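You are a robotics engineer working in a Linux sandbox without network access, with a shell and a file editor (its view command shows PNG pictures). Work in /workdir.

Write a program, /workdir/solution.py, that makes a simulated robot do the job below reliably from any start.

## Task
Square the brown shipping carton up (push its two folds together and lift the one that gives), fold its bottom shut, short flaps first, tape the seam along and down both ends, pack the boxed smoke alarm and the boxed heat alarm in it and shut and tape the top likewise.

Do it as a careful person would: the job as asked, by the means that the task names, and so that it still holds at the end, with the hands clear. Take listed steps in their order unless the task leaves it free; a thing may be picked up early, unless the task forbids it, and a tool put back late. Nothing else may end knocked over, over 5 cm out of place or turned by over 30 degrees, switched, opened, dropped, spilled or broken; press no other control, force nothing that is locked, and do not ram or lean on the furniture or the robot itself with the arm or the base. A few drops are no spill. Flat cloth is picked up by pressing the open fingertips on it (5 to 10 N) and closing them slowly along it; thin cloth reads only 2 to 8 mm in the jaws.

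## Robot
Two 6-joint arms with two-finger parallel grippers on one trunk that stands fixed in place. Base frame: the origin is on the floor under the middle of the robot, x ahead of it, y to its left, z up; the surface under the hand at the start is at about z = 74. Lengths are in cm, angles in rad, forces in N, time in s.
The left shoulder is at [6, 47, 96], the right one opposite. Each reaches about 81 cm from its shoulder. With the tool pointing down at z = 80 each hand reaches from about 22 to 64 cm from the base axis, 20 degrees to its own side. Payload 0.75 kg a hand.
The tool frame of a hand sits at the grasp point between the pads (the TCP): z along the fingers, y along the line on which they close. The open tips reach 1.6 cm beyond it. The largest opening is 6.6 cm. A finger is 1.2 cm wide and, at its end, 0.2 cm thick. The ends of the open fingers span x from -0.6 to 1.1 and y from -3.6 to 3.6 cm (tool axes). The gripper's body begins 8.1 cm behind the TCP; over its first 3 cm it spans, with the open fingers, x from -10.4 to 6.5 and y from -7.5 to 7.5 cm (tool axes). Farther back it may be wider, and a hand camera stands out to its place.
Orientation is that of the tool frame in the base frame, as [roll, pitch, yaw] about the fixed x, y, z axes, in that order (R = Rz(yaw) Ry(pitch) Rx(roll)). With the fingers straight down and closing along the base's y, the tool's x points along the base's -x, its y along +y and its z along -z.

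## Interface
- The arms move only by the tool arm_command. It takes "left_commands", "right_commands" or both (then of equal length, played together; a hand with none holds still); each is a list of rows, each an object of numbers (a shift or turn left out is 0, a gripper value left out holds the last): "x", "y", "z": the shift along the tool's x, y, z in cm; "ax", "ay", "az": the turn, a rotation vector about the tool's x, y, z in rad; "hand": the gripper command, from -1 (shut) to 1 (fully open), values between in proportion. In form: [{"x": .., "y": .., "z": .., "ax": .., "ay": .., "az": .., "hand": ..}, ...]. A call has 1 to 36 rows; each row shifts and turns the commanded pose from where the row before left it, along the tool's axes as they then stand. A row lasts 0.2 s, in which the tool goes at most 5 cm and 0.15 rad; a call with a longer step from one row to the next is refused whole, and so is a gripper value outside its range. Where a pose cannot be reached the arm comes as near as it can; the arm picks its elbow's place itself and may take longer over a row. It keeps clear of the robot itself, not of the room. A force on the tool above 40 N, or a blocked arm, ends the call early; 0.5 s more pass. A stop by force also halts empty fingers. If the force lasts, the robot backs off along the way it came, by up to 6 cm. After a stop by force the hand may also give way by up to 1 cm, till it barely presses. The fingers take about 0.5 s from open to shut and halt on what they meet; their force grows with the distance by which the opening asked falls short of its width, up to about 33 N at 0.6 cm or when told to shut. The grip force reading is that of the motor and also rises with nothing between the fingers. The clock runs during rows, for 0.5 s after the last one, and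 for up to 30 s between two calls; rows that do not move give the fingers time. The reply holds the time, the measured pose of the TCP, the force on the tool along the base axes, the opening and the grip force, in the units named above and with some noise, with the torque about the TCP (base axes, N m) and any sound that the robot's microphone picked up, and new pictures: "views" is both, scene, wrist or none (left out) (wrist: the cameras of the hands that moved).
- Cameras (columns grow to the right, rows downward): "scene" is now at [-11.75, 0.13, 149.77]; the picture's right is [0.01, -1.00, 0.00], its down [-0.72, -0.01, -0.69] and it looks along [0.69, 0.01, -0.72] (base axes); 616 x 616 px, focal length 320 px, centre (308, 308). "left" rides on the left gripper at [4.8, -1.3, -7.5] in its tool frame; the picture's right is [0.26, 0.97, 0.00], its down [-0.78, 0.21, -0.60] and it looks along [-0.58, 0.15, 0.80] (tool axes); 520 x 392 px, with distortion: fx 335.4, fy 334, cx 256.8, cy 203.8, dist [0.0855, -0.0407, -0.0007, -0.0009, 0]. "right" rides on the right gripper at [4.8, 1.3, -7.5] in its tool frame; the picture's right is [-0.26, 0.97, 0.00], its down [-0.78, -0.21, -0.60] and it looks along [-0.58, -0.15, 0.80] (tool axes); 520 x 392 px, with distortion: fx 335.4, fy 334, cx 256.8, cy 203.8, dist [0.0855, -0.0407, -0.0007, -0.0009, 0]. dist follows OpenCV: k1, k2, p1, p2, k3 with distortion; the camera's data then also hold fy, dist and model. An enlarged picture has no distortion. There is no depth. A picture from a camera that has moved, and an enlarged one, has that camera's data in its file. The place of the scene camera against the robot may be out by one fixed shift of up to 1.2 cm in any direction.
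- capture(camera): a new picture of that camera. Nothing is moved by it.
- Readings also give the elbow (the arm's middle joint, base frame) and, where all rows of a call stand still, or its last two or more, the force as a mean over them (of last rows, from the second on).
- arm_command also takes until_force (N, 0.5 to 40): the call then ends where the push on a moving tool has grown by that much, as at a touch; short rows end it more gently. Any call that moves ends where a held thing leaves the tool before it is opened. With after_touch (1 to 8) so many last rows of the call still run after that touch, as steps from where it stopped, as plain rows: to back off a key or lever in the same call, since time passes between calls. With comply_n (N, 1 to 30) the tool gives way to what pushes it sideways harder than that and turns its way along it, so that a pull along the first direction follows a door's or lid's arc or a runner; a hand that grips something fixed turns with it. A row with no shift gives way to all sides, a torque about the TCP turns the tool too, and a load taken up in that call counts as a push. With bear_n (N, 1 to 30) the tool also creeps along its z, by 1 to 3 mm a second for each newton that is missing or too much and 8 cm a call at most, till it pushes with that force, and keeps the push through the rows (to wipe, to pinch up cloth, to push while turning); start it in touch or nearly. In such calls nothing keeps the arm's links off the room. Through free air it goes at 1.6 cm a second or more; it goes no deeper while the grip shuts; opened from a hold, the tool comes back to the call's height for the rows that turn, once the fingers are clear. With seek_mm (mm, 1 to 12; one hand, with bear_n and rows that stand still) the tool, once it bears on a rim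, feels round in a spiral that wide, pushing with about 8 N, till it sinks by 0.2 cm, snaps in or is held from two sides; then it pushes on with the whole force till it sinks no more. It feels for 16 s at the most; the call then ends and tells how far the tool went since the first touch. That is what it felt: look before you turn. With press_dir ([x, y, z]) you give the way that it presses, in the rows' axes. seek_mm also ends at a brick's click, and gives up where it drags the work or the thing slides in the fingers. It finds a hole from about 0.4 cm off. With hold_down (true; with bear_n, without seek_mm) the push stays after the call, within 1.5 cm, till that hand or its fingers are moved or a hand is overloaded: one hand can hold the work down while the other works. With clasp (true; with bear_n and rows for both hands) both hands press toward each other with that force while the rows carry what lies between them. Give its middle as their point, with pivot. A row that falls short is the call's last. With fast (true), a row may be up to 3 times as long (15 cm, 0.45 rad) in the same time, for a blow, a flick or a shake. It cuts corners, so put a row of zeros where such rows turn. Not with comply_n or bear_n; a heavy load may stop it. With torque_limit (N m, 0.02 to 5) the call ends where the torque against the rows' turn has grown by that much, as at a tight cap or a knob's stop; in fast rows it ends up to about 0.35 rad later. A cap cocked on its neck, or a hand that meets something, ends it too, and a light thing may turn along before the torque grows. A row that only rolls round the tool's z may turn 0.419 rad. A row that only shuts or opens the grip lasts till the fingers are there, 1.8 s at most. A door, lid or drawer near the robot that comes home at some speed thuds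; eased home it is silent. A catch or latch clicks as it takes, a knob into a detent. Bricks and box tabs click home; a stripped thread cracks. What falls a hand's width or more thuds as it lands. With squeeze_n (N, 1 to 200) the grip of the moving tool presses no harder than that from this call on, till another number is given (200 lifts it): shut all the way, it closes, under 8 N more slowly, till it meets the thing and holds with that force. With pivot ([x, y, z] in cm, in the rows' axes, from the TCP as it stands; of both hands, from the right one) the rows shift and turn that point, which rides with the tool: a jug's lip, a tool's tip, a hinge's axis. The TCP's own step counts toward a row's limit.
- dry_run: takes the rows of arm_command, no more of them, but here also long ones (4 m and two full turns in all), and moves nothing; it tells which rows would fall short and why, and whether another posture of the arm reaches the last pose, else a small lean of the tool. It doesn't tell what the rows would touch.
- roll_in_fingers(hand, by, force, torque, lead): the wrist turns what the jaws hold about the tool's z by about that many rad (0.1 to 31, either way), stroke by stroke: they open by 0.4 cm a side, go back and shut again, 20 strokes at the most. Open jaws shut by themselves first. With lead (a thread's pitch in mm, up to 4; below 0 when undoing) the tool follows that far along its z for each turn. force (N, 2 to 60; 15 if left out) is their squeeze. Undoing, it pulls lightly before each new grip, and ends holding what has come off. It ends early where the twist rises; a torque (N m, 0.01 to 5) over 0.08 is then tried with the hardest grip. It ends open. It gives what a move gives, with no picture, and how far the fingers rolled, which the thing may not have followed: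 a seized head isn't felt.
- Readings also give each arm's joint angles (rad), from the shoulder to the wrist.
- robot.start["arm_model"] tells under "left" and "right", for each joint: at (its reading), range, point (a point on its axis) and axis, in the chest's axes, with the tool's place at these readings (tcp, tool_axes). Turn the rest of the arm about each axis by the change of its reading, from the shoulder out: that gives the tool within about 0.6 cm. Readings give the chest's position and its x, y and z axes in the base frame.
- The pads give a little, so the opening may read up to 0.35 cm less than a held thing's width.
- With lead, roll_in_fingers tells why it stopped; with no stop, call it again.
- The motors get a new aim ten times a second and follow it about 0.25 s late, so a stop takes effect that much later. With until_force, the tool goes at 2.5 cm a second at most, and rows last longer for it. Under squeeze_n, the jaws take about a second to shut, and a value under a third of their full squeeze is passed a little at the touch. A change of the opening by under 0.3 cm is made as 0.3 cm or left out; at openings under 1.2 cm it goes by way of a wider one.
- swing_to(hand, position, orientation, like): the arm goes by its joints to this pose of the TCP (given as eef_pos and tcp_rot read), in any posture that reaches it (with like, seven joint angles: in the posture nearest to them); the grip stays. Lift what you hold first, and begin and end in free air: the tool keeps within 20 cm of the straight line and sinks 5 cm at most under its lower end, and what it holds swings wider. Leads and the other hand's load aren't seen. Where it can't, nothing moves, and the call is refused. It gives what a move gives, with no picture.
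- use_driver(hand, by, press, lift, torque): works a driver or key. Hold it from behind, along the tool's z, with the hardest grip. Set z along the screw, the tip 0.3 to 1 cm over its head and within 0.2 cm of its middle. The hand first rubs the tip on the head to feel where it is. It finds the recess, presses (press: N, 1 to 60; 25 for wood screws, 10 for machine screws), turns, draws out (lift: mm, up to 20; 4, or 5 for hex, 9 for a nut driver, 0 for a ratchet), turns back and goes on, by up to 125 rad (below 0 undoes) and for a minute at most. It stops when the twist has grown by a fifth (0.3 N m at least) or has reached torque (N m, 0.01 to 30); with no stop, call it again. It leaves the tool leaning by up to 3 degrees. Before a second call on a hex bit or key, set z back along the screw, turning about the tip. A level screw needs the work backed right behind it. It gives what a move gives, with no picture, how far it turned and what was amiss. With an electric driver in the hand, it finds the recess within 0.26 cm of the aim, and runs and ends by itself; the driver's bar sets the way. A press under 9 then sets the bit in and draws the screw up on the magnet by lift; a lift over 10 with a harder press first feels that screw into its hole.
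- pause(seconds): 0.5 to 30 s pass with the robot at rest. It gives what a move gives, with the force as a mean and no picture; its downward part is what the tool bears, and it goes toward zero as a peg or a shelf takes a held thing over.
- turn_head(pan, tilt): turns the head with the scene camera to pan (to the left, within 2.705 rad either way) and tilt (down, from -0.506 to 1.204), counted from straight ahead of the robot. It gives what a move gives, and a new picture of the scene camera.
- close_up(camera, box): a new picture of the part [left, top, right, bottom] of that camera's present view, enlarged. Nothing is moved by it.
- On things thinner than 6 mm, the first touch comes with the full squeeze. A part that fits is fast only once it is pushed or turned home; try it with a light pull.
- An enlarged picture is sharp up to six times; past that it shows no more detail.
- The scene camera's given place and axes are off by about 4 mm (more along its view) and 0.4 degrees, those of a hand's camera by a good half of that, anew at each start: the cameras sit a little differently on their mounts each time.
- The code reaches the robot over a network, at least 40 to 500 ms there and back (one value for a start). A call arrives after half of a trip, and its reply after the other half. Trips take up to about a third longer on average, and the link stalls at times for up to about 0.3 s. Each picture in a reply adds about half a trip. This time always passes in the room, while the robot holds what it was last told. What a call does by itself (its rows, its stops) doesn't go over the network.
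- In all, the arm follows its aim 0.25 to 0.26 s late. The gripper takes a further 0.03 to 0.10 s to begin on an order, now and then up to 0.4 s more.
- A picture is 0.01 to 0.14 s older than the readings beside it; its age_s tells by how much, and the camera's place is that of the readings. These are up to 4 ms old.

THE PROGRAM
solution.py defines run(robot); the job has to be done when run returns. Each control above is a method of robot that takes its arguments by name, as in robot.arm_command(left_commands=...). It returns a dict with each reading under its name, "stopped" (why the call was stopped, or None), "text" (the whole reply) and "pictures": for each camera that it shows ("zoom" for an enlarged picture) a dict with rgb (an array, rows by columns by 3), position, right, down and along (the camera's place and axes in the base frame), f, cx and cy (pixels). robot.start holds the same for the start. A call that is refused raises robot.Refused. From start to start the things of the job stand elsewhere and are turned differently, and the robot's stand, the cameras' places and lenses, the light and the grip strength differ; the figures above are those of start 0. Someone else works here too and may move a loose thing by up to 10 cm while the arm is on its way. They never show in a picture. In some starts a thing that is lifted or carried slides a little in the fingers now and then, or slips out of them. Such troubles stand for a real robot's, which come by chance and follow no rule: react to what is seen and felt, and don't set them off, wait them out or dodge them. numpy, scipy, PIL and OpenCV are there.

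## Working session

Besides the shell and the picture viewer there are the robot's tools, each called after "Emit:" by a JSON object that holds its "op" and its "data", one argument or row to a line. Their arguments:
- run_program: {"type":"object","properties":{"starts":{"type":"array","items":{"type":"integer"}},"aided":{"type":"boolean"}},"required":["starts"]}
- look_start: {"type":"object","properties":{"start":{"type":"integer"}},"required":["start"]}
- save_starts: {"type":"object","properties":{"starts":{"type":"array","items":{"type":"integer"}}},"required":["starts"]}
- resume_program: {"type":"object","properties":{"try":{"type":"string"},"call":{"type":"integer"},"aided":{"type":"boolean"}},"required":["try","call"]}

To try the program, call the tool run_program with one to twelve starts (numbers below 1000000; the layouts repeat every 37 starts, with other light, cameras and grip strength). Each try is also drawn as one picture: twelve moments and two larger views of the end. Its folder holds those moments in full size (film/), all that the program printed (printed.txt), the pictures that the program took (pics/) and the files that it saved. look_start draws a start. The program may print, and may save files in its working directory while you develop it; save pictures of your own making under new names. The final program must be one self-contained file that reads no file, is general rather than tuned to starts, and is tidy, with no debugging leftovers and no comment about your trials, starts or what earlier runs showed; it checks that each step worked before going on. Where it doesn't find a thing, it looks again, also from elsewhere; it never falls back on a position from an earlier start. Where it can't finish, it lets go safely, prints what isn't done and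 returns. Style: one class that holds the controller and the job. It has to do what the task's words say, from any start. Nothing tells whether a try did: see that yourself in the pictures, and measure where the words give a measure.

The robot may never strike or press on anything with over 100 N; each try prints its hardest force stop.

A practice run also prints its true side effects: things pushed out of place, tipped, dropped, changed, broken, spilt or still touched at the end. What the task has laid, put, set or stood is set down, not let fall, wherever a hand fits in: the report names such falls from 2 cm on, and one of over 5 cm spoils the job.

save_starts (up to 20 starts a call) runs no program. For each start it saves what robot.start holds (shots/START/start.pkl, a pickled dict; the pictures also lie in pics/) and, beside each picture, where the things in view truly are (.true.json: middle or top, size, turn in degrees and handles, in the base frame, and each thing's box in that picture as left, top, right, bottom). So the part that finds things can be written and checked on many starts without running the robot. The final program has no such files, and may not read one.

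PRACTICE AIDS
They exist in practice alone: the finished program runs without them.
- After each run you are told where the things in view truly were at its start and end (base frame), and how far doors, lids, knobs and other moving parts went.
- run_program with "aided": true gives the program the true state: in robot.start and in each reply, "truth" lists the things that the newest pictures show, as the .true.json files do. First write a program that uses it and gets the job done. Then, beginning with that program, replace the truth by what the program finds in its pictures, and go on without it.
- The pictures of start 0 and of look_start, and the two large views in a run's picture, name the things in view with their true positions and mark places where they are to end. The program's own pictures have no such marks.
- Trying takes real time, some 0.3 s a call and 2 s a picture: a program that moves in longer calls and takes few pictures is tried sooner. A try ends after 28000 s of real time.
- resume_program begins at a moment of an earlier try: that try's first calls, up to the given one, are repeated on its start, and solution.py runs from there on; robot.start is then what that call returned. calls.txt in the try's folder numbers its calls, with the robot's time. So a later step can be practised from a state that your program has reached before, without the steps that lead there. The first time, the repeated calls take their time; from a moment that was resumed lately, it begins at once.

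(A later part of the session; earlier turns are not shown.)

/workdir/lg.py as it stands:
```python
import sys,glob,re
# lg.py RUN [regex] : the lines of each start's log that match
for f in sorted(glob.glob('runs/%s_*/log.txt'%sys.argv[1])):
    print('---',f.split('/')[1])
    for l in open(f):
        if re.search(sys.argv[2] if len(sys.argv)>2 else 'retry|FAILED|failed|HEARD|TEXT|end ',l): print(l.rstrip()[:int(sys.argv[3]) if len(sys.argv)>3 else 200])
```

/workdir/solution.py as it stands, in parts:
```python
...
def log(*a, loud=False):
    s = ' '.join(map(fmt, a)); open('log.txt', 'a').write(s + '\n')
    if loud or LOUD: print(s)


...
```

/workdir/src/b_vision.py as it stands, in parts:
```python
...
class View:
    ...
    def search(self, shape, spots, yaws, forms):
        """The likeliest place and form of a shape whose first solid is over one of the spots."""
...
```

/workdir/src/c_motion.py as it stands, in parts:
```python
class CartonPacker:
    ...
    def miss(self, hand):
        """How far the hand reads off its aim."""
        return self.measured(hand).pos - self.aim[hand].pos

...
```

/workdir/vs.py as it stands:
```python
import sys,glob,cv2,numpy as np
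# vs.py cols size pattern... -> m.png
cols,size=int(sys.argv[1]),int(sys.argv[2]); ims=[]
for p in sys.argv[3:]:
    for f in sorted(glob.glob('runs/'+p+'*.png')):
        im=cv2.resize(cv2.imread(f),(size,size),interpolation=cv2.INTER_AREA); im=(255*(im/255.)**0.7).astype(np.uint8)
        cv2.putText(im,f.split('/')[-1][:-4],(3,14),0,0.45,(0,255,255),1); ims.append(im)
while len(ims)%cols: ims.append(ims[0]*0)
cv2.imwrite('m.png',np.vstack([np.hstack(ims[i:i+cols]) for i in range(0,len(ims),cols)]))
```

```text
truly, parts that move: brown shipping carton left bottom flap turns from 90 (shut) to 0 (open) degrees: 0 at the start, 0 to 101.6 on the way, 89.7 at the end; brown shipping carton front bottom flap turns from 90 (shut) to 0 (open) degrees: 0 at the start, -3.4 to 90.3 on the way, 90 at the end; brown shipping carton left wall turns from 90 (shut) to 0 (open) degrees: 2 at the start, 2 to 135 on the way, 89.8 at the end; brown shipping carton back bottom flap turns from 90 (shut) to 0 (open) degrees: 0 at the start, -6.4 to 90.3 on the way, 90 at the end; brown shipping carton back wall turns from 90 (shut) to 0 (open) degrees: 178 at the start, 45 to 178 on the way, 90.2 at the end; brown shipping carton left top flap turns from 90 (shut) to 0 (open) degrees: 0 at the start, 0 to 97.9 on the way, 90 at the end; brown shipping carton front top flap turns from 90 (shut) to 0 (open) degrees: 0 at the start, -10.1 to 90.3 on the way, 90.3 at the end; brown shipping carton back top flap turns from 90 (shut) to 0 (open) degrees: 0 at the start, -6.3 to 90.3 on the way, 90.2 at the end
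482 end  | (38.0 -14.1 80.5|49) wall - B - - - 90 T 90 90 90 90

start 107: the program ran to its end; ended at 891 s after 472 calls; force stops 0; side effects: none; picture: runs/139_start107/film.png
truly, at the start (base frame, cm): brown shipping carton middle [39.0, -10.5, 74.2], turned -90.0 degrees; boxed smoke alarm middle [56.2, 16.9, 79.2], turned 121.0 degrees; brown shipping carton inside top [33.3, -10.5, 82.8], turned -90.0 degrees; boxed heat alarm middle [31.6, 8.6, 79.2], turned -69.0 degrees; brown shipping carton left bottom flap middle [28.8, -7.0, 74.9], turned to 0.0 degrees (shut 90.0, open 0.0); brown shipping carton front bottom flap middle [28.4, -10.5, 74.2], turned to 0.0 degrees (shut 90.0, open 0.0); brown shipping carton left wall middle [39.0, -7.0, 74.9], turned to 2.0 degrees (shut 90.0, open 0.0); brown shipping carton back bottom flap middle [28.4, -27.5, 75.2], turned to 0.0 degrees (shut 90.0, open 0.0); brown shipping carton back wall middle [39.0, -27.5, 75.2], turned to 178.0 degrees (shut 90.0, open 0.0); brown shipping carton left top flap middle [49.2, -7.0, 74.9], turned to 0.0 degrees (shut 90.0, open 0.0); brown shipping carton front top flap middle [49.6, -10.5, 74.2], turned to 0.0 degrees (shut 90.0, open 0.0); brown shipping carton back top flap middle [49.6, -27.5, 75.2], turned to 0.0 degrees (shut 90.0, open 0.0)
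truly, at the end (base frame, cm): brown shipping carton middle [43.4, -7.6, 80.5], turned -38.0 degrees; brown shipping carton back top flap middle [35.4, -17.9, 86.8], turned to 89.8 degrees (shut 90.0, open 0.0); brown shipping carton right top flap middle [44.2, -19.3, 86.4], turned to 89.7 degrees (shut 90.0, open 0.0); brown shipping carton back wall middle [32.7, -21.2, 80.5], turned to 90.2 degrees (shut 90.0, open 0.0); brown shipping carton left top flap middle [31.9, -9.5, 86.4], turned to 89.7 degrees (shut 90.0, open 0.0); brown shipping carton front top flap middle [40.8, -11.0, 86.8], turned to 89.6 degrees (shut 90.0, open 0.0); brown shipping carton right wall middle [47.6, -22.0, 80.5], turned to 89.8 degrees (shut 90.0, open 0.0); red tape gun middle [43.5, -53.9, 76.9], turned 1.0 degrees
truly, parts that move: brown shipping carton left bottom flap turns from 90 (shut) to 0 (open) degrees: 0 at the start, 0 to 100.2 on the way, 89.7 at the end; brown shipping carton front bottom flap turns from 90 (shut) to 0 (open) degrees: 0 at the start, -5.1 to 90.3 on the way, 90 at the end; brown shipping carton left wall turns from 90 (shut) to 0 (open) degrees: 2 at the start, 2 to 135 on the way, 89.8 at the end; brown shipping carton back bottom flap turns from 90 (shut) to 0 (open) degrees: 0 at the start, -6.4 to 90.2 on the way, 90 at the end; brown shipping carton back wall turns from 90 (shut) to 0 (open) degrees: 178 at the start, 45 to 178 on the way, 90.2 at the end; brown shipping carton left top flap turns from 90 (shut) to 0 (open) degrees: 0 at the start, 0 to 97.3 on the way, 89.7 at the end; brown shipping carton front top flap turns from 90 (shut) to 0 (open) degrees: 0 at the start, -10.6 to 90 on the way, 89.6 at the end; brown shipping carton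 back top flap turns from 90 (shut) to 0 (open) degrees: 0 at the start, -8.6 to 90.2 on the way, 89.8 at the end
472 end  | (38.0 -14.4 80.5|52) wall - B - - - 90 T 90 90 90 90

start 108: the program ran to its end; ended at 907 s after 503 calls; force stops 0; side effects: none; picture: runs/139_start108/film.png
truly, at the start (base frame, cm): boxed smoke alarm middle [36.0, 7.2, 79.2], turned 104.0 degrees; brown shipping carton inside top [31.8, -25.2, 82.8], turned -71.0 degrees; boxed heat alarm middle [47.0, 4.4, 79.2], turned -91.0 degrees; brown shipping carton back wall middle [42.7, -39.4, 75.2], turned to 178.0 degrees (shut 90.0, open 0.0); brown shipping carton back bottom flap middle [32.7, -42.9, 75.2], turned to 0.0 degrees (shut 90.0, open 0.0); brown shipping carton front bottom flap middle [27.1, -26.8, 74.2], turned to 0.0 degrees (shut 90.0, open 0.0); brown shipping carton back top flap middle [52.8, -36.0, 75.2], turned to 0.0 degrees (shut 90.0, open 0.0); brown shipping carton left bottom flap middle [26.3, -23.4, 74.9], turned to 0.0 degrees (shut 90.0, open 0.0); brown shipping carton left wall middle [36.0, -20.0, 74.9], turned to 2.0 degrees (shut 90.0, open 0.0); brown shipping carton front top flap middle [47.2, -19.9, 74.2], turned to 0.0 degrees (shut 90.0, open 0.0); brown shipping carton left top flap middle [45.7, -16.7, 74.9], turned to 0.0 degrees (shut 90.0, open 0.0)
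truly, at the end (base frame, cm): brown shipping carton middle [43.7, -7.7, 80.5], turned -40.0 degrees; brown shipping carton back top flap middle [35.4, -17.7, 86.9], turned to 89.1 degrees (shut 90.0, open 0.0); brown shipping carton right top flap middle [44.2, -19.4, 86.4], turned to 89.7 degrees (shut 90.0, open 0.0); brown shipping carton back wall middle [32.6, -21.0, 80.5], turned to 90.2 degrees (shut 90.0, open 0.0); brown shipping carton front top flap middle [40.9, -11.0, 86.8], turned to 89.9 degrees (shut 90.0, open 0.0); brown shipping carton left top flap middle [32.1, -9.3, 86.4], turned to 89.7 degrees (shut 90.0, open 0.0); brown shipping carton right wall middle [47.5, -22.2, 80.5], turned to 89.8 degrees (shut 90.0, open 0.0); red tape gun middle [43.1, -63.5, 76.9], turned 5.0 degrees
truly, parts that move: brown shipping carton back wall turns from 90 (shut) to 0 (open) degrees: 178 at the start, 45 to 178 on the way, 90.2 at the end; brown shipping carton back bottom flap turns from 90 (shut) to 0 (open) degrees: 0 at the start, -3.9 to 90.3 on the way, 90 at the end; brown shipping carton front bottom flap turns from 90 (shut) to 0 (open) degrees: 0 at the start, -3.8 to 90.2 on the way, 89.8 at the end; brown shipping carton back top flap turns from 90 (shut) to 0 (open) degrees: 0 at the start, -6.7 to 90.3 on the way, 89.1 at the end; brown shipping carton left bottom flap turns from 90 (shut) to 0 (open) degrees: 0 at the start, 0 to 99.7 on the way, 89.7 at the end; brown shipping carton left wall turns from 90 (shut) to 0 (open) degrees: 2 at the start, 2 to 135 on the way, 89.8 at the end; brown shipping carton front top flap turns from 90 (shut) to 0 (open) degrees: 0 at the start, -7.6 to 90 on the way, 89.9 at the end; brown shipping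 carton left top flap turns from 90 (shut) to 0 (open) degrees: 0 at the start, 0 to 97.9 on the way, 89.7 at the end
503 end  | (38.2 -14.3 80.5|50) wall - B - - - 90 T 90 90 90 89

start 109: the program ran to its end; ended at 961 s after 550 calls; force stops 0; side effects: none; picture: runs/139_start109/film.png
truly, at the start (base frame, cm): brown shipping carton middle [43.2, -9.6, 74.2], turned -118.0 degrees; boxed smoke alarm middle [51.1, 11.1, 79.2], turned 46.0 degrees; brown shipping carton inside top [38.1, -6.9, 82.8], turned -118.0 degrees; boxed heat alarm middle [39.3, 25.1, 79.2], turned -82.0 degrees; brown shipping carton front bottom flap middle [33.7, -4.6, 74.2], turned to 0.0 degrees (shut 90.0, open 0.0); brown shipping carton left bottom flap middle [35.7, -1.7, 74.9], turned to 0.0 degrees (shut 90.0, open 0.0); brown shipping carton back bottom flap middle [25.8, -19.7, 75.2], turned to 0.0 degrees (shut 90.0, open 0.0); brown shipping carton left wall middle [44.8, -6.5, 74.9], turned to 2.0 degrees (shut 90.0, open 0.0); brown shipping carton back wall middle [35.2, -24.6, 75.2], turned to 178.0 degrees (shut 90.0, open 0.0); brown shipping carton left top flap middle [53.9, -11.2, 74.9], turned to 0.0 degrees (shut 90.0, open 0.0); brown shipping carton front top flap middle [52.6, -14.5, 74.2], turned to 0.0 degrees (shut 90.0, open 0.0); brown shipping carton back top flap middle [44.7, -29.6, 75.2], turned to 0.0 degrees (shut 90.0, open 0.0)
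truly, at the end (base frame, cm): brown shipping carton middle [43.2, -7.7, 80.5], turned -40.0 degrees; boxed smoke alarm middle [33.5, -10.2, 79.9], turned 140.0 degrees; brown shipping carton inside top [37.7, -14.4, 74.8], turned -40.0 degrees; boxed heat alarm middle [42.3, -17.7, 79.9], turned 139.0 degrees; brown shipping carton back top flap middle [35.0, -17.8, 86.8], turned to 90.0 degrees (shut 90.0, open 0.0); brown shipping carton right top flap middle [43.7, -19.5, 86.4], turned to 89.8 degrees (shut 90.0, open 0.0); brown shipping carton back wall middle [32.2, -21.1, 80.5], turned to 90.5 degrees (shut 90.0, open 0.0); red tape gun middle [43.0, -48.5, 76.9], turned 4.0 degrees; brown shipping carton left top flap middle [31.7, -9.4, 86.4], turned to 89.8 degrees (shut 90.0, open 0.0); brown shipping carton front top flap middle [40.5, -11.0, 86.8], turned to 90.1 degrees (shut 90.0, open 0.0); brown shipping carton right wall middle [47.1, -22.2, 80.5], turned to 89.5 degrees (shut 90.0, open 0.0); brown shipping carton back bottom flap middle [35.0, -17.8, 74.2], turned to 90.0 degrees (shut 90.0, open 0.0)
truly, parts that move: brown shipping carton front bottom flap turns from 90 (shut) to 0 (open) degrees: 0 at the start, -2.7 to 90.3 on the way, 90 at the end; brown shipping carton left bottom flap turns from 90 (shut) to 0 (open) degrees: 0 at the start, 0 to 104.3 on the way, 89.7 at the end; brown shipping carton back bottom flap turns from 90 (shut) to 0 (open) degrees: 0 at the start, -4.4 to 90.3 on the way, 90 at the end; brown shipping carton left wall turns from 90 (shut) to 0 (open) degrees: 2 at the start, 2 to 135 on the way, 89.5 at the end; brown shipping carton back wall turns from 90 (shut) to 0 (open) degrees: 178 at the start,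 45 to 178 on the way, 90.5 at the end; brown shipping carton left top flap turns from 90 (shut) to 0 (open) degrees: 0 at the start, 0 to 97.8 on the way, 89.8 at the end; brown shipping carton front top flap turns from 90 (shut) to 0 (open) degrees: 0 at the start, -8.9 to 90.2 on the way, 90.1 at the end; brown shipping carton back top flap turns from 90 (shut) to 0 (open) degrees: 0 at the start, -7.3 to 90.3 on the way, 90 at the end
214 retry tape a thing slipped out of the fingers  | (37.1 -14.2 88.9|48) wall 89 B 90 - 89 89 T 0 - 1 0
231 fallen tape gun (42.7 -51.3 74.0|32) 0.27 0.93  
465 retry tape a thing slipped out of the fingers  | (37.2 -14.5 80.5|48) wall 90 B 90 - 90 90 T 90 90 90 88
482 fallen tape gun (43.3 -48.8 74.0|25) 0.25 0.93  
550 end  | (37.7 -14.4 80.5|50) wall - B - - - 90 T 90 90 90 90

start 110: the program ran to its end; ended at 857 s after 473 calls; force stops 0; side effects: none; picture: runs/139_start110/film.png
truly, at the start (base frame, cm): brown shipping carton middle [41.4, -2.9, 74.2], turned -81.0 degrees; boxed smoke alarm middle [34.7, 19.5, 79.2], turned 150.0 degrees; brown shipping carton inside top [35.7, -3.8, 82.8], turned -81.0 degrees; boxed heat alarm middle [57.3, 16.9, 79.2], turned 160.0 degrees; brown shipping carton left bottom flap middle [30.7, -1.1, 74.9], turned to 0.0 degrees (shut 90.0, open 0.0); brown shipping carton front bottom flap middle [30.9, -4.6, 74.2], turned to 0.0 degrees (shut 90.0, open 0.0); brown shipping carton back bottom flap middle [33.5, -21.4, 75.2], turned to 0.0 degrees (shut 90.0, open 0.0); brown shipping carton left wall middle [40.8, 0.5, 74.9], turned to 2.0 degrees (shut 90.0, open 0.0); brown shipping carton back wall middle [44.0, -19.7, 75.2], turned to 178.0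 degrees (shut 90.0, open 0.0); brown shipping carton left top flap middle [50.9, 2.1, 74.9], turned to 0.0 degrees (shut 90.0, open 0.0); brown shipping carton front top flap middle [51.9, -1.3, 74.2], turned to 0.0 degrees (shut 90.0, open 0.0); brown shipping carton back top flap middle [54.5, -18.1, 75.2], turned to 0.0 degrees (shut 90.0, open 0.0)
truly, at the end (base frame, cm): brown shipping carton middle [43.3, -8.3, 80.5], turned -44.0 degrees; boxed smoke alarm middle [41.4, -18.0, 79.9], turned 139.0 degrees; boxed heat alarm middle [33.2, -10.0, 79.9], turned 138.0 degrees; brown shipping carton back top flap middle [34.3, -17.7, 86.8], turned to 89.8 degrees (shut 90.0, open 0.0); brown shipping carton right top flap middle [43.0, -20.0, 86.4], turned to 90.0 degrees (shut 90.0, open 0.0); brown shipping carton back wall middle [31.3, -20.8, 80.5], turned to 90.3 degrees (shut 90.0, open 0.0); brown shipping carton right wall middle [46.1, -23.0, 80.5], turned to 89.7 degrees (shut 90.0, open 0.0); brown shipping carton front top flap middle [40.3, -11.4, 86.8], turned to 90.3 degrees (shut 90.0, open 0.0); brown shipping carton left top flap middle [31.7, -9.1, 86.4], turned to 90.0 degrees (shut 90.0, open 0.0); red tape gun middle [48.2, -53.7, 76.9], turned 6.0 degrees
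truly, parts that move: brown shipping carton left bottom flap turns from 90 (shut) to 0 (open) degrees: 0 at the start, 0 to 103.1 on the way, 89.7 at the end; brown shipping carton front bottom flap turns from 90 (shut) to 0 (open) degrees: 0 at the start, -5.6 to 90.3 on the way, 90 at the end; brown shipping carton back bottom flap turns from 90 (shut) to 0 (open) degrees: 0 at the start, -2.6 to 90.3 on the way, 90 at the end; brown shipping carton left wall turns from 90 (shut) to 0 (open) degrees: 2 at the start, 2 to 135 on the way, 89.7 at the end; brown shipping carton back wall turns from 90 (shut) to 0 (open) degrees: 178 at the start, 45 to 178 on the way, 90.3 at the end; brown shipping carton left top flap turns from 90 (shut) to 0 (open) degrees: 0 at the start, 0 to 98 on the way, 90 at the end; brown shipping carton front top flap turns from 90 (shut) to 0 (open) degrees: 0 at the start, -6 to 90.3 on the way, 90.3 at the end; brown shipping carton back top flap turns from 90 (shut) to 0 (open) degrees: 0 at the start, -6.1 to 90.3 on the way, 89.8 at the end
473 end  | (37.3 -14.6 80.5|46) wall - B - - - 90 T 90 90 90 90

start 111: the program ran to its end; ended at 929 s after 467 calls; force stops 0; side effects: none; picture: runs/139_start111/film.png
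truly, at the start (base frame, cm): brown shipping carton middle [39.0, -10.5, 74.2], turned -90.0 degrees; boxed smoke alarm middle [31.4, 16.4, 79.2], turned 143.0 degrees; brown shipping carton inside top [33.3, -10.5, 82.8], turned -90.0 degrees; boxed heat alarm middle [49.1, 19.3, 79.2], turned 123.0 degrees; brown shipping carton left bottom flap middle [28.8, -7.0, 74.9], turned to 0.0 degrees (shut 90.0, open 0.0); brown shipping carton front bottom flap middle [28.4, -10.5, 74.2], turned to 0.0 degrees (shut 90.0, open 0.0); brown shipping carton left wall middle [39.0, -7.0, 74.9], turned to 2.0 degrees (shut 90.0, open 0.0); brown shipping carton back bottom flap middle [28.4, -27.5, 75.2], turned to 0.0 degrees (shut 90.0, open 0.0); brown shipping carton back wall middle [39.0, -27.5, 75.2], turned to 178.0 degrees (shut 90.0, open 0.0); brown shipping carton left top flap middle [49.2, -7.0, 74.9], turned to 0.0 degrees (shut 90.0, open 0.0); brown shipping carton front top flap middle [49.6, -10.5, 74.2], turned to 0.0 degrees (shut 90.0, open 0.0); brown shipping carton back top flap middle [49.6, -27.5, 75.2], turned to 0.0 degrees (shut 90.0, open 0.0)
truly, at the end (base frame, cm): brown shipping carton middle [43.2, -7.9, 80.5], turned -43.0 degrees; boxed smoke alarm middle [41.5, -18.1, 79.9], turned 134.0 degrees; boxed heat alarm middle [33.2, -10.5, 79.9], turned 134.0 degrees; brown shipping carton back top flap middle [34.4, -17.5, 86.8], turned to 90.1 degrees (shut 90.0, open 0.0); brown shipping carton right top flap middle [43.1, -19.6, 86.4], turned to 89.8 degrees (shut 90.0, open 0.0); brown shipping carton back wall middle [31.5, -20.7, 80.5], turned to 90.1 degrees (shut 90.0, open 0.0); brown shipping carton right wall middle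 [46.3, -22.5, 80.5], turned to 89.9 degrees (shut 90.0, open 0.0); brown shipping carton front top flap middle [40.3, -11.0, 86.8], turned to 89.8 degrees (shut 90.0, open 0.0); brown shipping carton left top flap middle [31.5, -9.0, 86.4], turned to 89.8 degrees (shut 90.0, open 0.0); red tape gun middle [43.2, -54.0, 76.9], turned 1.0 degrees
truly, parts that move: brown shipping carton left bottom flap turns from 90 (shut) to 0 (open) degrees: 0 at the start, 0 to 99.9 on the way, 89.7 at the end; brown shipping carton front bottom flap turns from 90 (shut) to 0 (open) degrees: 0 at the start, -3.7 to 90.3 on the way, 90 at the end; brown shipping carton left wall turns from 90 (shut) to 0 (open) degrees: 2 at the start, 2 to 135 on the way, 89.9 at the end; brown shipping carton back bottom flap turns from 90 (shut) to 0 (open) degrees: 0 at the start, -7.5 to 90.3 on the way, 90 at the end; brown shipping carton back wall turns from 90 (shut) to 0 (open) degrees: 178 at the start, 45 to 178 on the way, 90.1 at the end; brown shipping carton left top flap turns from 90 (shut) to 0 (open) degrees: 0 at the start, -0.2 to 97.5 on the way, 89.8 at the end; brown shipping carton front top flap turns from 90 (shut) to 0 (open) degrees: 0 at the start, -10.7 to 90.1 on the way, 89.8 at the end; brown shipping carton back top flap turns from 90 (shut) to 0 (open) degrees: 0 at the start, -8.8 to 90.3 on the way, 90.1 at the end
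467 end  | (37.4 -14.3 80.5|47) wall - B - - - 90 T 90 90 90 90
```

```bash
cd /workdir; python3 lg.py 139_start105 'roll|gun held|retry|calibrated|far edge|on top|taped|held shut' 220 | head -90
```

```text
(no output)
```

```bash
cd /workdir; python3 lg.py 139_start106 'roll|gun held|retry|calibrated|far edge|on top|taped|held shut' 220 | head -36; ls runs/139_start105 | grep png | sed -n 30,90p | tr '\n' ' '
```

```text
g149_still.png g177_carton.png g178_carton.png g181_still.png g187_carton.png g190_still.png g193_tape_gun.png g194_carton.png g201_still.png g209_gun_held.png g229_retry.png g252_carton.png g255_still.png g258_tape_gun.png g259_carton.png g264_still.png g272_gun_held.png g294_retry.png g316_carton.png g319_still.png g322_tape_gun.png g323_carton.png g328_still.png g337_gun_held.png g355_retry.png g380_carton.png g383_still.png g386_tape_gun.png g387_carton.png g394_still.png g400_gun_held.png g419_retry.png g442_carton.png g445_still.png g448_tape_gun.png g449_carton.png g455_still.png g461_gun_held.png g504_carton.png g507_tape_gun.png g508_carton.png g511_still.png g517_carton.png g521_still.png g525_still.png g532_carton.png g536_still.png g544_smoke_alarm.png g546_heat_alarm.png g547_carton.png g550_smoke_alarm.png g552_heat_alarm.png g564_box_held.png g565_still.png g576_carton.png g578_carton.png g581_smoke_alarm.png g593_box_held.png g594_still.png g607_carton.png g609_carton.png 
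```

```bash
cd /workdir; cat lg.py; grep -E 'roll|gun held|retry|calibrated|far edge|on top|taped|held shut' runs/139_start105/log.txt | cut -c1-200 | head -75
```

```text
import sys,glob,re
# lg.py RUN [regex] : the lines of each start's log that match
for f in sorted(glob.glob('runs/%s_*/log.txt'%sys.argv[1])):
    print('---',f.split('/')[1])
    for l in open(f):
        if re.search(sys.argv[2] if len(sys.argv)>2 else 'retry|FAILED|failed|HEARD|TEXT|end ',l): print(l.rstrip()[:int(sys.argv[3]) if len(sys.argv)>3 else 200])
25 calibrated 19 [-0.43 -0.4  -0.12  0.02 -0.15 -0.48] [-0.71  0.02  0.34  0.2  -0.55 -0.  ] [-0.4  -0.01  0.5  -1.23  2.66 -0.  ] 0.06  
191 held shut [-0.09  7.28  0.45]  
209 gun held [-5.05 -1.69  3.  ] [ 0.   -3.19  0.  ] 0.44  
214 roll [-13.4  -4.7  -5. ] [0.29 0.64 0.22] rip 
215 roll [-12.8  -1.5  -5. ] [0.18 0.55 0.32] rip 
216 roll [-12.2   0.   -5. ] [0.17 0.29 0.34] rip 
217 roll [-12.2   0.4  -5. ] [0.6  1.34 0.83]  
218 roll [-12.2   0.8  -5. ] [0.81 4.37 0.75]  
219 roll [-9.   1.6 -5. ] [-0.12 -0.15 -0.38] rip 
220 roll [-1.8  1.2 -5. ] [-0.01 -0.56  0.01] rip, rip 
220 on top  
225 roll [10.2  1.2 35. ] [ 0.36  0.13 -0.01] rip, rip, rip, rip, rip 
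226 roll [12.   1.2 50. ] [0.49 0.03 0.06] rip 
227 roll [12.8  1.2 56. ] [ 0.26  0.92 -1.18]  
227 far edge  
228 roll [13.  -1.6 65. ] [ 0.63 -3.12  1.77] rip, snap 
229 retry tape the roller left its track  | (38.2 -14.1 88.9|50) wall 90 B 90 - 90 90 T 0 - 1 1 gun x 0.6 tilt 87
256 held shut [-0.39  7.47  0.33]  
272 gun held [-5.14 -1.69  3.13] [ 0.   -2.92  0.  ] 0.43  
278 roll [-13.4  -4.7  -5. ] [ 0.16  0.62 -0.14] rip 
279 roll [-12.8  -1.5  -5. ] [-0.03  0.56 -0.22] rip 
280 roll [-12.2   0.   -5. ] [-0.15  0.03 -0.39]  
281 roll [-12.2   0.4  -5. ] [ 0.06  0.15 -0.34]  
282 roll [-12.2   0.8  -5. ] [0.43 0.88 0.01] rip 
283 roll [-12.2   1.2  -5. ] [1.02 4.61 0.45]  
284 roll [-9.   1.6 -5. ] [-0.17  0.04 -0.37]  
285 roll [-1.8  1.2 -5. ] [ 0.04 -0.57 -0.01] rip, rip 
285 on top  
290 roll [10.2  1.2 35. ] [ 0.6  -0.   -0.03] rip, rip, rip, rip, rip 
291 roll [12.   1.2 50. ] [ 0.4   1.07 -0.63] rip 
292 roll [12.8  1.2 56. ] [ 0.22  0.86 -1.3 ]  
292 far edge  
293 roll [12.9 -1.5 65. ] [ 0.72 -3.37  1.76] rip 
294 retry tape the roller left its track  | (38.7 -14.1 88.9|52) wall 90 B 90 - 90 90 T 0 - 0 1 gun x 0.2 tilt 86
320 held shut [-0.4   7.49  0.34]  
337 gun held [-5.02 -1.69  3.22] [ 0.   -3.24 -0.  ] 0.46  
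341 roll [-13.4  -4.7  -5. ] [0.12 0.44 0.3 ] rip 
342 roll [-13.   -1.5  -5. ] [0.28 0.67 0.48] rip 
343 roll [-12.3   0.   -5. ] [1.12 2.66 1.62] rip 
344 roll [-9.1  1.6 -5. ] [-0.16 -0.26 -0.33] rip 
345 roll [-1.9  1.2 -5. ] [-0.09 -0.55  0.02] rip, rip 
345 on top  
350 roll [10.1  1.3 35. ] [ 0.35  0.61 -0.04] rip, rip, rip 
351 roll [12.   1.2 50. ] [ 0.45  0.71 -0.04] rip 
352 roll [12.8  1.2 56. ] [ 0.23  0.94 -0.96]  
353 roll [13.3  1.2 56. ] [ 0.38  0.88 -1.09]  
353 far edge  
354 roll [13.4 -1.6 65. ] [ 0.66 -3.02  1.72] snap 
355 retry tape the roller left its track  | (38.7 -14.2 88.9|52) wall 90 B 90 - 90 90 T 0 - 0 1 gun x 0.8 tilt 87
384 held shut [-0.28  7.71  0.35]  
400 gun held [-5.03 -1.69  3.2 ] [ 0.   -2.79 -0.  ] 0.43  
404 roll [-13.4  -4.7  -5. ] [0.13 0.35 0.13] rip 
405 roll [-13.   -1.5  -5. ] [0.1  0.66 0.18] rip 
406 roll [-12.4   0.   -5. ] [0.17 0.6  0.69] rip 
407 roll [-12.4   0.4  -5. ] [0.74 3.54 1.26]  
408 roll [-9.2  1.6 -5. ] [-0.19 -0.17 -0.28] rip 
409 roll [-2.   1.3 -5. ] [-0.22 -0.59  0.  ] rip, rip 
409 on top  
414 roll [10.   1.3 35. ] [ 0.17  0.24 -0.05] rip, rip, rip, rip, rip 
415 roll [11.9  1.2 50. ] [ 0.41 -0.19  0.09] rip 
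416 roll [12.7  1.2 56. ] [ 0.04  0.92 -1.03]  
417 roll [13.2  1.2 56. ] [ 0.2   0.62 -0.99]  
417 far edge  
418 roll [13.  -1.7 65. ] [ 0.35 -3.35  1.71] snap 
419 retry tape the roller left its track  | (38.7 -14.2 88.9|52) wall 90 B 90 - 90 90 T 0 - 1 0 gun x 0.4 tilt 86
446 held shut [-0.08  7.6   0.35]  
461 gun held [-5.21 -1.69  3.05] [ 0.   -3.24 -0.  ] 0.46  
465 roll [-13.4  -4.7  -5. ] [0.49 0.84 0.22] rip 
466 roll [-12.6  -1.5  -5. ] [0.23 0.29 0.18] rip 
467 roll [-12.3   0.   -5. ] [0.42 0.26 0.26] rip 
468 roll [-12.3   0.4  -5. ] [1.16 3.48 0.94]  
469 roll [-9.1  1.6 -5. ] [ 0.16  0.12 -0.4 ] rip 
470 roll [-1.9  1.2 -5. ] [-0.02 -0.21  0.  ] rip, rip 
470 on top  
475 roll [10.1  1.2 35. ] [ 0.14  0.25 -0.01] rip, rip, rip, rip, rip 
```

```bash
cd /workdir; grep -E 'roll|gun held|retry|calibrated|far edge|on top|taped|held shut' runs/139_start106/log.txt | cut -c1-200 | head -32; python3 vs.py 2 600 139_start105/g229 139_start105/g294 139_start105/g209 139_start105/g461
```

```text
25 calibrated 19 [ 0.62  0.26 -0.84 -0.09 -0.12 -0.47] [-1.55  0.14 -0.11  2.17 -1.57  0.  ] [-0.88 -0.16 -0.34  1.58  2.14  0.  ] 0.07  
198 held shut [-0.1   7.57  0.56]  
215 gun held [-4.96 -1.69  2.88] [ 0.   -3.29 -0.  ] 0.42  
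220 roll [-13.4  -4.7  -5. ] [0.18 0.34 0.17] rip 
221 roll [-13.1  -1.5  -5. ] [-0.22  0.06  0.02] rip 
222 roll [-13.   0.  -5.] [-0.17 -0.    0.04]  
223 roll [-13.    0.4  -5. ] [0.25 0.59 0.56] rip 
224 roll [-13.    0.8  -5. ] [0.22 0.77 0.33]  
225 roll [-13.    1.2  -5. ] [0.34 1.14 0.48]  
226 roll [-13.    1.6  -5. ] [0.71 4.77 0.48]  
227 roll [-9.8  1.6 -5. ] [-0.22  0.08 -0.22] rip 
228 roll [-2.6  1.4 -5. ] [-0.08  0.04 -0.05] rip, rip 
228 on top  
233 roll [ 9.4  1.3 35. ] [ 0.06 -0.72  0.65] rip, rip, rip, rip, rip 
234 roll [11.2  2.  50. ] [-0.01 -0.61  0.19] rip 
235 roll [12.  2. 56.] [ 0.11 -0.63  0.32]  
236 roll [12.5  2.  56. ] [ 0.19 -0.59  0.27]  
237 roll [13.  2. 56.] [ 0.01  0.61 -1.41]  
237 far edge  
238 roll [12.9 -0.6 65. ] [ 0.28 -0.07 -0.04] rip 
239 roll [12.8 -4.4 65. ] [0.34 0.02 0.29] rip 
240 roll [12.9 -4.7 56. ] [ 0.24 -0.13  0.38]  
241 roll [12.9 -4.7 48. ] [ 0.21 -0.2   0.29] snap 
242 roll [15.9  6.  30. ] [ 0.13 -0.5   0.26]  
262 taped 0.52  
418 held shut [-0.02  7.63  0.58]  
431 gun held [-4.79 -1.69  2.83] [ 0.   -2.22 -0.  ] 0.43  
435 roll [-13.4  -4.7  -5. ] [ 0.32 -0.04 -0.  ] rip 
436 roll [-13.4  -1.5  -5. ] [ 0.01  0.04 -0.32] rip 
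437 roll [-13.4   0.   -5. ] [-0.04  0.02 -0.39] rip 
438 roll [-13.4   0.4  -5. ] [ 0.03  0.08 -0.36]  
439 roll [-13.4   0.8  -5. ] [0.44 0.81 0.42] rip 
```

View /workdir/m.png

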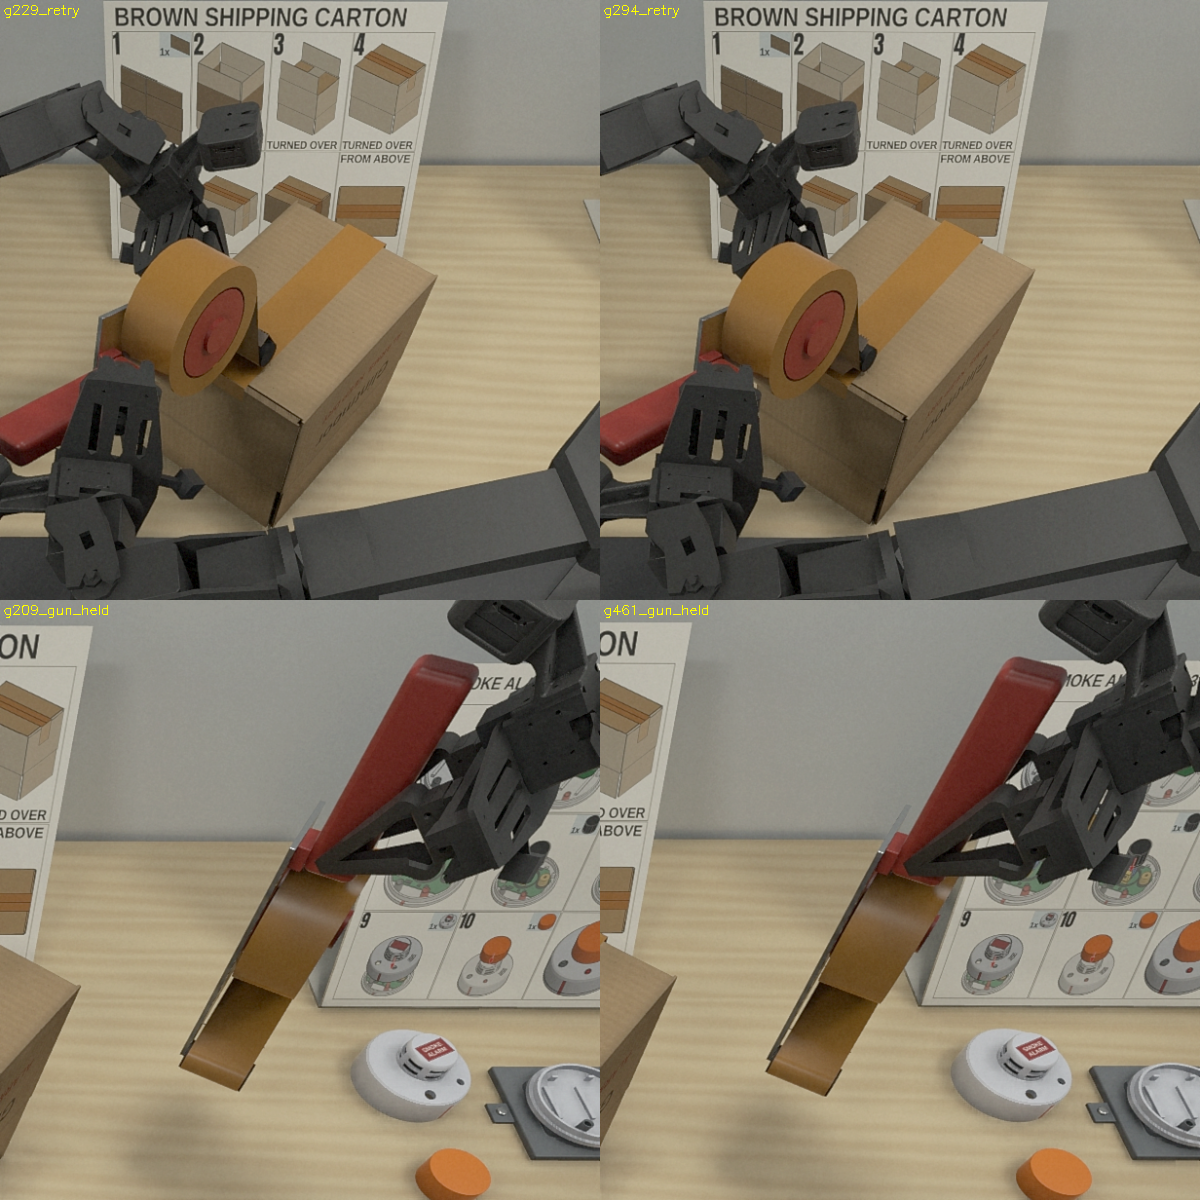

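```bash
cd /workdir; grep -E 'roll|gun held|retry|calibrated|far edge|on top|taped|held shut' runs/139_start105/log.txt | cut -c1-200 | sed -n 75,130p; cat rl.py; grep -n "def note" -A40 src/z_dev.py | cut -c1-220
```

```text
475 roll [10.1  1.2 35. ] [ 0.14  0.25 -0.01] rip, rip, rip, rip, rip 
476 roll [12.   1.2 50. ] [ 0.11  1.14 -0.7 ]  
477 roll [12.8  1.2 56. ] [-0.18  0.95 -1.54]  
477 far edge  
478 roll [13.  -1.3 65. ] [ 0.06 -0.33  0.44] rip 
479 roll [12.7 -5.1 65. ] [ 0.23 -0.11  0.62] rip 
480 roll [12.5 -5.7 56. ] [0.24 0.02 0.5 ]  
481 roll [12.5 -5.7 48. ] [0.31 0.12 0.4 ]  
482 roll [12.5 -5.7 44. ] [0.28 0.19 0.41]  
483 roll [12.5 -5.7 40. ] [0.41 0.38 0.42] snap 
484 roll [15.5  6.  30. ] [ 0.14 -0.22  0.08]  
505 taped 0.64  
655 held shut [0.11 7.46 0.73]  
669 gun held [-4.98 -1.69  3.25] [ 0.   -2.91  0.  ] 0.47  
673 roll [-13.4  -4.7  -5. ] [0.4  0.85 0.27] rip 
674 roll [-12.5  -1.5  -5. ] [-0.01  0.07 -0.02] rip 
675 roll [-12.5   0.   -5. ] [0.26 0.28 0.47] rip 
676 roll [-12.5   0.4  -5. ] [0.7  1.36 1.04]  
677 roll [-12.5   0.8  -5. ] [0.89 4.64 1.1 ]  
678 roll [-9.3  1.6 -5. ] [-0.14 -0.04 -0.26] rip 
679 roll [-2.1  1.3 -5. ] [-0.07 -0.04  0.02] rip, rip 
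679 on top  
684 roll [ 9.9  1.3 35. ] [-0.05  0.42 -0.07] rip, rip, rip, rip, rip 
685 roll [11.8  1.3 50. ] [ 0.04  0.12 -0.09]  
686 roll [12.6  1.3 56. ] [-0.32  1.04 -1.68]  
686 far edge  
687 roll [12.9 -1.1 65. ] [0.13 0.06 0.11] rip 
688 roll [12.9 -4.9 65. ] [ 0.19 -0.21  0.57] rip 
689 roll [12.7 -5.4 56. ] [ 0.1  -0.01  0.37]  
690 roll [12.7 -5.4 48. ] [0.15 0.16 0.3 ]  
691 roll [12.7 -5.4 44. ] [0.07 0.23 0.28]  
692 roll [12.7 -5.4 40. ] [0.15 0.48 0.29] snap 
693 roll [15.7  6.  30. ] [-0.06  0.15  0.32]  
714 taped 0.54  
import sys,glob,re
# rl.py RUNGLOB : one line per taping pass
for f in sorted(glob.glob('runs/%s*/log.txt'%sys.argv[1])):
    s=''
    for l in open(f):
        m=re.match(r'\d+ gun held \[(.*?)\] \[(.*?)\]',l)
        if m: s=f.split('/')[1][:3]+'/'+f.split('start')[1].split('/')[0]+' g%.1f '%float(m[1].split()[0])
        m=re.match(r'\d+ roll \[(.*?)\] \[(.*?)\] (.*)',l)
        if m:
            a,b=[list(map(float,x.split())) for x in m.groups()[:2]]
            s+='%.1f,%.1f,%.1f'%tuple(b)+m[3].strip().replace('rip','r').replace('snap','S').replace(', ','').replace(' ','')+' '
        if re.match(r'\d+ (on top|far edge)',l): s+='| '
        if s and re.match(r'\d+ (taped|retry)',l): print(s,'=>',l.split()[2]); s=''
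73:    def note(self, tag, *a, loud=False):
74-        s = ''
75-        if tag == 'seen':
76-            if isinstance(a[1], Place):
77-                self.save(a[0], place=[*a[1].origin, a[1].yaw])
78-                try:
79-                    t = true_place(self.robot.T, a[0], a[1]); e = (a[1].origin - t.origin)[:2]; s = 'ERR %.2f %.2f %.1f' % (*e, wrap(a[1].yaw - t.yaw))
80-                    if a[0] in ('carton', 'lying carton'): s += ' ' + self.state()
81-                except Exception: pass
82-        elif tag in ('tip', 'box held', 'gun held'): self.save(tag, offset=[o.tolist() for o in self.offset.values()])
83-        elif tag == 'still': self.save(tag, place=[*a[0].origin, a[0].yaw])
84-        elif tag not in ('roll', 'calibrated') and not tag.startswith('q ') and (NOTES is True or any(tag.startswith(n) for n in NOTES) or tag in ('end', 'failed', 'retry')):
85-            self.look(self.carton.origin if self.carton else vec(38, -10, 80), 30); self.save(tag); s = self.state()
86-        log(self.robot.n, tag, *a, ' '.join(self.robot.heard), s, loud=loud); self.robot.heard.clear()
87-
88-    def checkpoint(self, tag):
89-        st = {k: v for k, v in self.__dict__.items() if k not in ('robot', 'reply', 'overview', 'put_back', 'gun_rest', 'rises', 'seen')}
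90-        plain = lambda v: ({'_t': type(v).__name__, 'v': tuple(v)} if isinstance(v, (Aim, Place)) else {k: plain(x) for k, x in v.items()} if isinstance(v, dict) else v)
91-        open('cp_%03d_%s.b64' % (self.robot.n, tag.replace(' ', '_')), 'wb').write(base64.b64encode(pickle.dumps((self.robot.n, plain(st)))))
92-        log('==', self.robot.n, 't=%.0f' % self.reply['time'], tag)
93-
94-
95-def true_carton(T, guess):
96-    yaws = [np.degrees(np.arctan2(t['axis'][1], t['axis'][0])) for n, t in T.items() if 'flap' in n and n[0] in 'fb']
97-    yaws = yaws or [np.degrees(np.arctan2(t['axis'][1], t['axis'][0])) + 90 for n, t in T.items() if 'flap' in n]
98-    yaw = guess.yaw + np.mean([wrap(y + 90 - guess.yaw, 180) for y in yaws])
99-    walls = {n: np.array(T[n]['centre']) for n in ('left wall', 'right wall', 'back wall', 'brown shipping carton') if n in T}
100-    for a, b in (('left wall', 'right wall'), ('back wall', 'brown shipping carton')):
101-        if a in walls and b in walls: return Place((walls[a] + walls[b]) / 2, yaw)
102-    cs = []
103-    for n, w in walls.items():
104-        d = rz(yaw) @ (vec(0, 12.17, 0) if n[0] in 'lr' else vec(8.67, 0, 0))
105-        cs.append(min((w + d, w - d), key=lambda c: np.linalg.norm((c - guess.origin)[:2])))
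106-    return Place(np.mean(cs, axis=0), yaw)
107-
108-
109-def run(robot):
110-    n, st = pickle.loads(base64.b64decode(STATE)) if STATE else (0, {})
111-    job = Dev(Counting(robot, n))
112-    rich = lambda v: ({'Aim': Aim, 'Place': Place}[v['_t']](*v['v']) if '_t' in v else {k: rich(x) for k, x in v.items()}) if isinstance(v, dict) else v
113-    job.__dict__.update(rich(st))
```

```bash
cd /workdir; cat > rl2.py <<'E'
import sys,glob,re,numpy as np
rows=[]
for f in sorted(glob.glob('runs/1[23][0-9]_*/log.txt')):
    if int(f[5:8])<123: continue
    L=[l for l in open(f) if re.match(r'\d+ (roll|far edge|gun held)',l)]
    for i,l in enumerate(L):
        if 'gun held' in l: g=float(re.search(r'\[(.*?)\]',l)[1].split()[0]); n=int(l.split()[0])
        if 'far edge' in l and i+1<len(L) and 'roll' in L[i+1]:
            p=lambda l:[list(map(float,x.split())) for x in re.findall(r'\[(.*?)\]',l)[:2]]
            a,b=p(L[i-1]); c,d=p(L[i+1]); pa,pb=p(L[i-2])
            rows.append((f[5:8]+'/'+f.split('start')[1].split('/')[0],n,g,a[0],a[1],pb[1],pb[2],b[1],b[2],c[0],c[1],d[1],d[2],L[i+1].split(']')[-1].strip()))
rows.sort(key=lambda r:r[11])
print(len(rows))
for r in rows[:22]+rows[60::12]: print('%-8s %3d g%.1f edge(%.1f,%.1f) prev(%.1f,%.1f) miss(%.1f,%.1f) wall(%.1f,%.1f) miss(%.1f,%.1f) %s'%r)
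print('by drop'); rows.sort(key=lambda r:-r[8])
for r in rows[:22]: print('%-8s %3d g%.1f edge(%.1f,%.1f) prev(%.1f,%.1f) miss(%.1f,%.1f) wall(%.1f,%.1f) miss(%.1f,%.1f) %s'%r)
E
python3 rl2.py
```

```text
128
139/105  272 g-5.1 edge(12.8,1.2) prev(1.1,-0.6) miss(0.9,-1.3) wall(12.9,-1.5) miss(-3.4,1.8) rip
139/105  400 g-5.0 edge(13.2,1.2) prev(0.9,-1.0) miss(0.6,-1.0) wall(13.0,-1.7) miss(-3.4,1.7) snap
139/105  209 g-5.0 edge(12.8,1.2) prev(0.0,0.1) miss(0.9,-1.2) wall(13.0,-1.6) miss(-3.1,1.8) rip, snap
139/105  337 g-5.0 edge(13.3,1.2) prev(0.9,-1.0) miss(0.9,-1.1) wall(13.4,-1.6) miss(-3.0,1.7) snap
133/90   455 g-4.8 edge(13.5,1.3) prev(-0.4,-0.5) miss(0.3,-2.4) wall(13.1,-0.5) miss(-1.1,-0.8) rip
139/109  499 g-4.5 edge(14.0,1.2) prev(-1.5,-0.1) miss(0.3,-2.7) wall(13.6,-0.3) miss(-1.1,-0.7) rip
134/101  466 g-5.4 edge(12.8,1.3) prev(-1.0,-0.0) miss(0.7,-1.9) wall(12.8,-0.8) miss(-0.9,-0.4) rip
134/90   480 g-4.9 edge(13.2,1.3) prev(-0.9,-0.0) miss(0.1,-1.8) wall(12.5,-1.0) miss(-0.9,-0.1) rip
139/109  250 g-5.0 edge(14.4,1.1) prev(0.1,-1.0) miss(0.4,-2.6) wall(14.0,-0.5) miss(-0.9,-0.6) rip
139/111  204 g-4.8 edge(12.7,1.5) prev(-0.8,0.3) miss(0.9,-1.6) wall(12.9,-0.8) miss(-0.9,0.0) rip
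139/90   213 g-5.6 edge(13.6,1.9) prev(-0.0,-0.3) miss(0.7,-1.5) wall(13.5,-0.6) miss(-0.8,0.2) rip
134/98   220 g-5.1 edge(13.3,1.4) prev(0.7,-0.9) miss(0.7,-1.8) wall(13.3,-0.9) miss(-0.7,-0.1) rip
133/83   219 g-4.8 edge(13.3,1.3) prev(-0.8,0.0) miss(0.5,-1.6) wall(13.0,-1.1) miss(-0.7,-0.2) rip
133/89   211 g-5.0 edge(13.1,1.6) prev(0.6,-0.5) miss(1.0,-1.6) wall(13.3,-0.8) miss(-0.7,-0.0) rip
139/90   421 g-4.8 edge(12.0,1.4) prev(-0.4,-0.0) miss(1.0,-1.6) wall(12.3,-1.0) miss(-0.7,-0.2) rip
133/86   202 g-4.7 edge(13.1,1.6) prev(-0.2,0.0) miss(0.7,-1.6) wall(13.0,-0.8) miss(-0.6,0.0) rip
134/98   462 g-4.5 edge(13.9,1.6) prev(-1.0,-0.2) miss(0.1,-1.9) wall(13.2,-0.6) miss(-0.6,-0.1) rip
128/65   408 g-4.7 edge(13.0,1.5) prev(-0.3,-0.1) miss(1.2,-1.7) wall(13.5,-0.8) miss(-0.6,-0.1) rip
134/90   222 g-5.0 edge(12.9,1.5) prev(0.5,-0.4) miss(0.8,-1.6) wall(13.0,-1.0) miss(-0.6,-0.0) rip
128/66   444 g-4.6 edge(13.5,1.8) prev(0.0,-1.1) miss(-0.2,-1.4) wall(12.6,-0.8) miss(-0.6,0.2) rip
134/93   234 g-5.1 edge(13.6,1.9) prev(-0.4,-0.1) miss(1.0,-1.3) wall(13.8,-0.8) miss(-0.6,-0.2) rip
128/65   197 g-4.6 edge(13.1,1.7) prev(0.0,-0.1) miss(1.2,-1.3) wall(13.6,-1.0) miss(-0.6,0.2) rip
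133/87   205 g-5.0 edge(12.7,1.2) prev(-0.2,-0.0) miss(1.0,-1.8) wall(12.9,-1.0) miss(-0.2,-0.1) rip
133/81   418 g-4.8 edge(11.9,1.8) prev(0.6,-0.1) miss(0.9,-1.1) wall(12.1,-1.0) miss(-0.1,0.6) rip
123/45   410 g-5.2 edge(13.1,1.5) prev(0.7,-1.0) miss(0.5,-1.6) wall(12.8,-1.0) miss(-0.1,-0.1) rip
133/91   209 g-4.8 edge(12.4,1.7) prev(-0.2,0.1) miss(1.1,-1.8) wall(12.8,-0.6) miss(-0.0,-0.1) rip
128/55   669 g-5.3 edge(10.9,1.1) prev(0.5,0.1) miss(1.7,-1.6) wall(11.8,-1.3) miss(0.1,-0.4) rip
139/108  454 g-4.9 edge(12.6,2.0) prev(1.1,-1.0) miss(0.6,-1.1) wall(12.4,-0.8) miss(0.2,0.2) rip
by drop
133/85   215 g-5.1 edge(12.8,1.8) prev(1.0,-0.8) miss(0.7,-0.9) wall(12.7,-1.2) miss(-0.1,0.5) rip
139/107  208 g-5.3 edge(13.6,2.0) prev(0.9,-0.8) miss(0.6,-0.9) wall(13.5,-0.9) miss(-0.4,0.4) rip
139/102  235 g-4.7 edge(12.6,2.1) prev(1.1,-1.0) miss(0.8,-1.0) wall(12.7,-0.8) miss(0.2,0.4) rip
139/105  400 g-5.0 edge(13.2,1.2) prev(0.9,-1.0) miss(0.6,-1.0) wall(13.0,-1.7) miss(-3.4,1.7) snap
123/56   206 g-4.6 edge(13.6,2.0) prev(0.8,-1.1) miss(0.9,-1.1) wall(13.7,-0.9) miss(-0.4,0.3) rip
133/88   235 g-5.2 edge(13.4,1.4) prev(0.4,-1.1) miss(0.5,-1.1) wall(13.1,-1.4) miss(-0.5,0.2) rip
139/105  337 g-5.0 edge(13.3,1.2) prev(0.9,-1.0) miss(0.9,-1.1) wall(13.4,-1.6) miss(-3.0,1.7) snap
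123/51   422 g-5.0 edge(12.8,1.5) prev(-0.6,0.0) miss(0.2,-1.1) wall(12.2,-1.3) miss(-0.2,0.1) rip
139/102  446 g-4.6 edge(12.8,2.0) prev(0.7,-0.9) miss(0.4,-1.1) wall(12.4,-0.8) miss(0.2,0.3) rip
133/90   224 g-4.9 edge(12.9,1.8) prev(0.7,-1.1) miss(0.8,-1.1) wall(12.9,-1.0) miss(-0.4,0.6) rip
133/81   418 g-4.8 edge(11.9,1.8) prev(0.6,-0.1) miss(0.9,-1.1) wall(12.1,-1.0) miss(-0.1,0.6) rip
128/59   447 g-5.2 edge(12.8,1.7) prev(-0.7,0.1) miss(0.2,-1.1) wall(12.3,-1.1) miss(-0.0,0.1) rip
128/64   469 g-4.8 edge(11.9,1.9) prev(-0.7,0.3) miss(0.5,-1.1) wall(11.7,-0.9) miss(0.4,0.2) rip
128/58   412 g-4.4 edge(11.9,2.3) prev(0.7,0.1) miss(1.6,-1.1) wall(12.8,-0.5) miss(0.5,0.1) rip
133/89   413 g-5.0 edge(10.6,2.0) prev(0.5,0.6) miss(1.5,-1.1) wall(11.4,-0.8) miss(0.6,0.2) rip
139/108  454 g-4.9 edge(12.6,2.0) prev(1.1,-1.0) miss(0.6,-1.1) wall(12.4,-0.8) miss(0.2,0.2) rip
123/45   204 g-5.3 edge(12.9,1.6) prev(0.0,0.1) miss(0.9,-1.2) wall(13.0,-1.2) miss(-0.3,0.5) rip
123/50   416 g-4.8 edge(11.5,1.4) prev(0.2,0.1) miss(1.2,-1.2) wall(12.0,-1.4) miss(0.4,-0.1) rip
139/105  209 g-5.0 edge(12.8,1.2) prev(0.0,0.1) miss(0.9,-1.2) wall(13.0,-1.6) miss(-3.1,1.8) rip, snap
134/43   417 g-5.0 edge(13.4,1.7) prev(0.6,-0.8) miss(0.3,-1.2) wall(12.9,-1.1) miss(-0.2,0.1) rip
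134/97   437 g-4.7 edge(12.5,1.7) prev(-0.7,-0.1) miss(0.7,-1.2) wall(12.4,-1.0) miss(-0.4,-0.2) rip
128/60   418 g-4.9 edge(12.2,1.9) prev(0.5,-0.2) miss(0.5,-1.2) wall(11.9,-0.9) miss(0.1,0.1) rip
```

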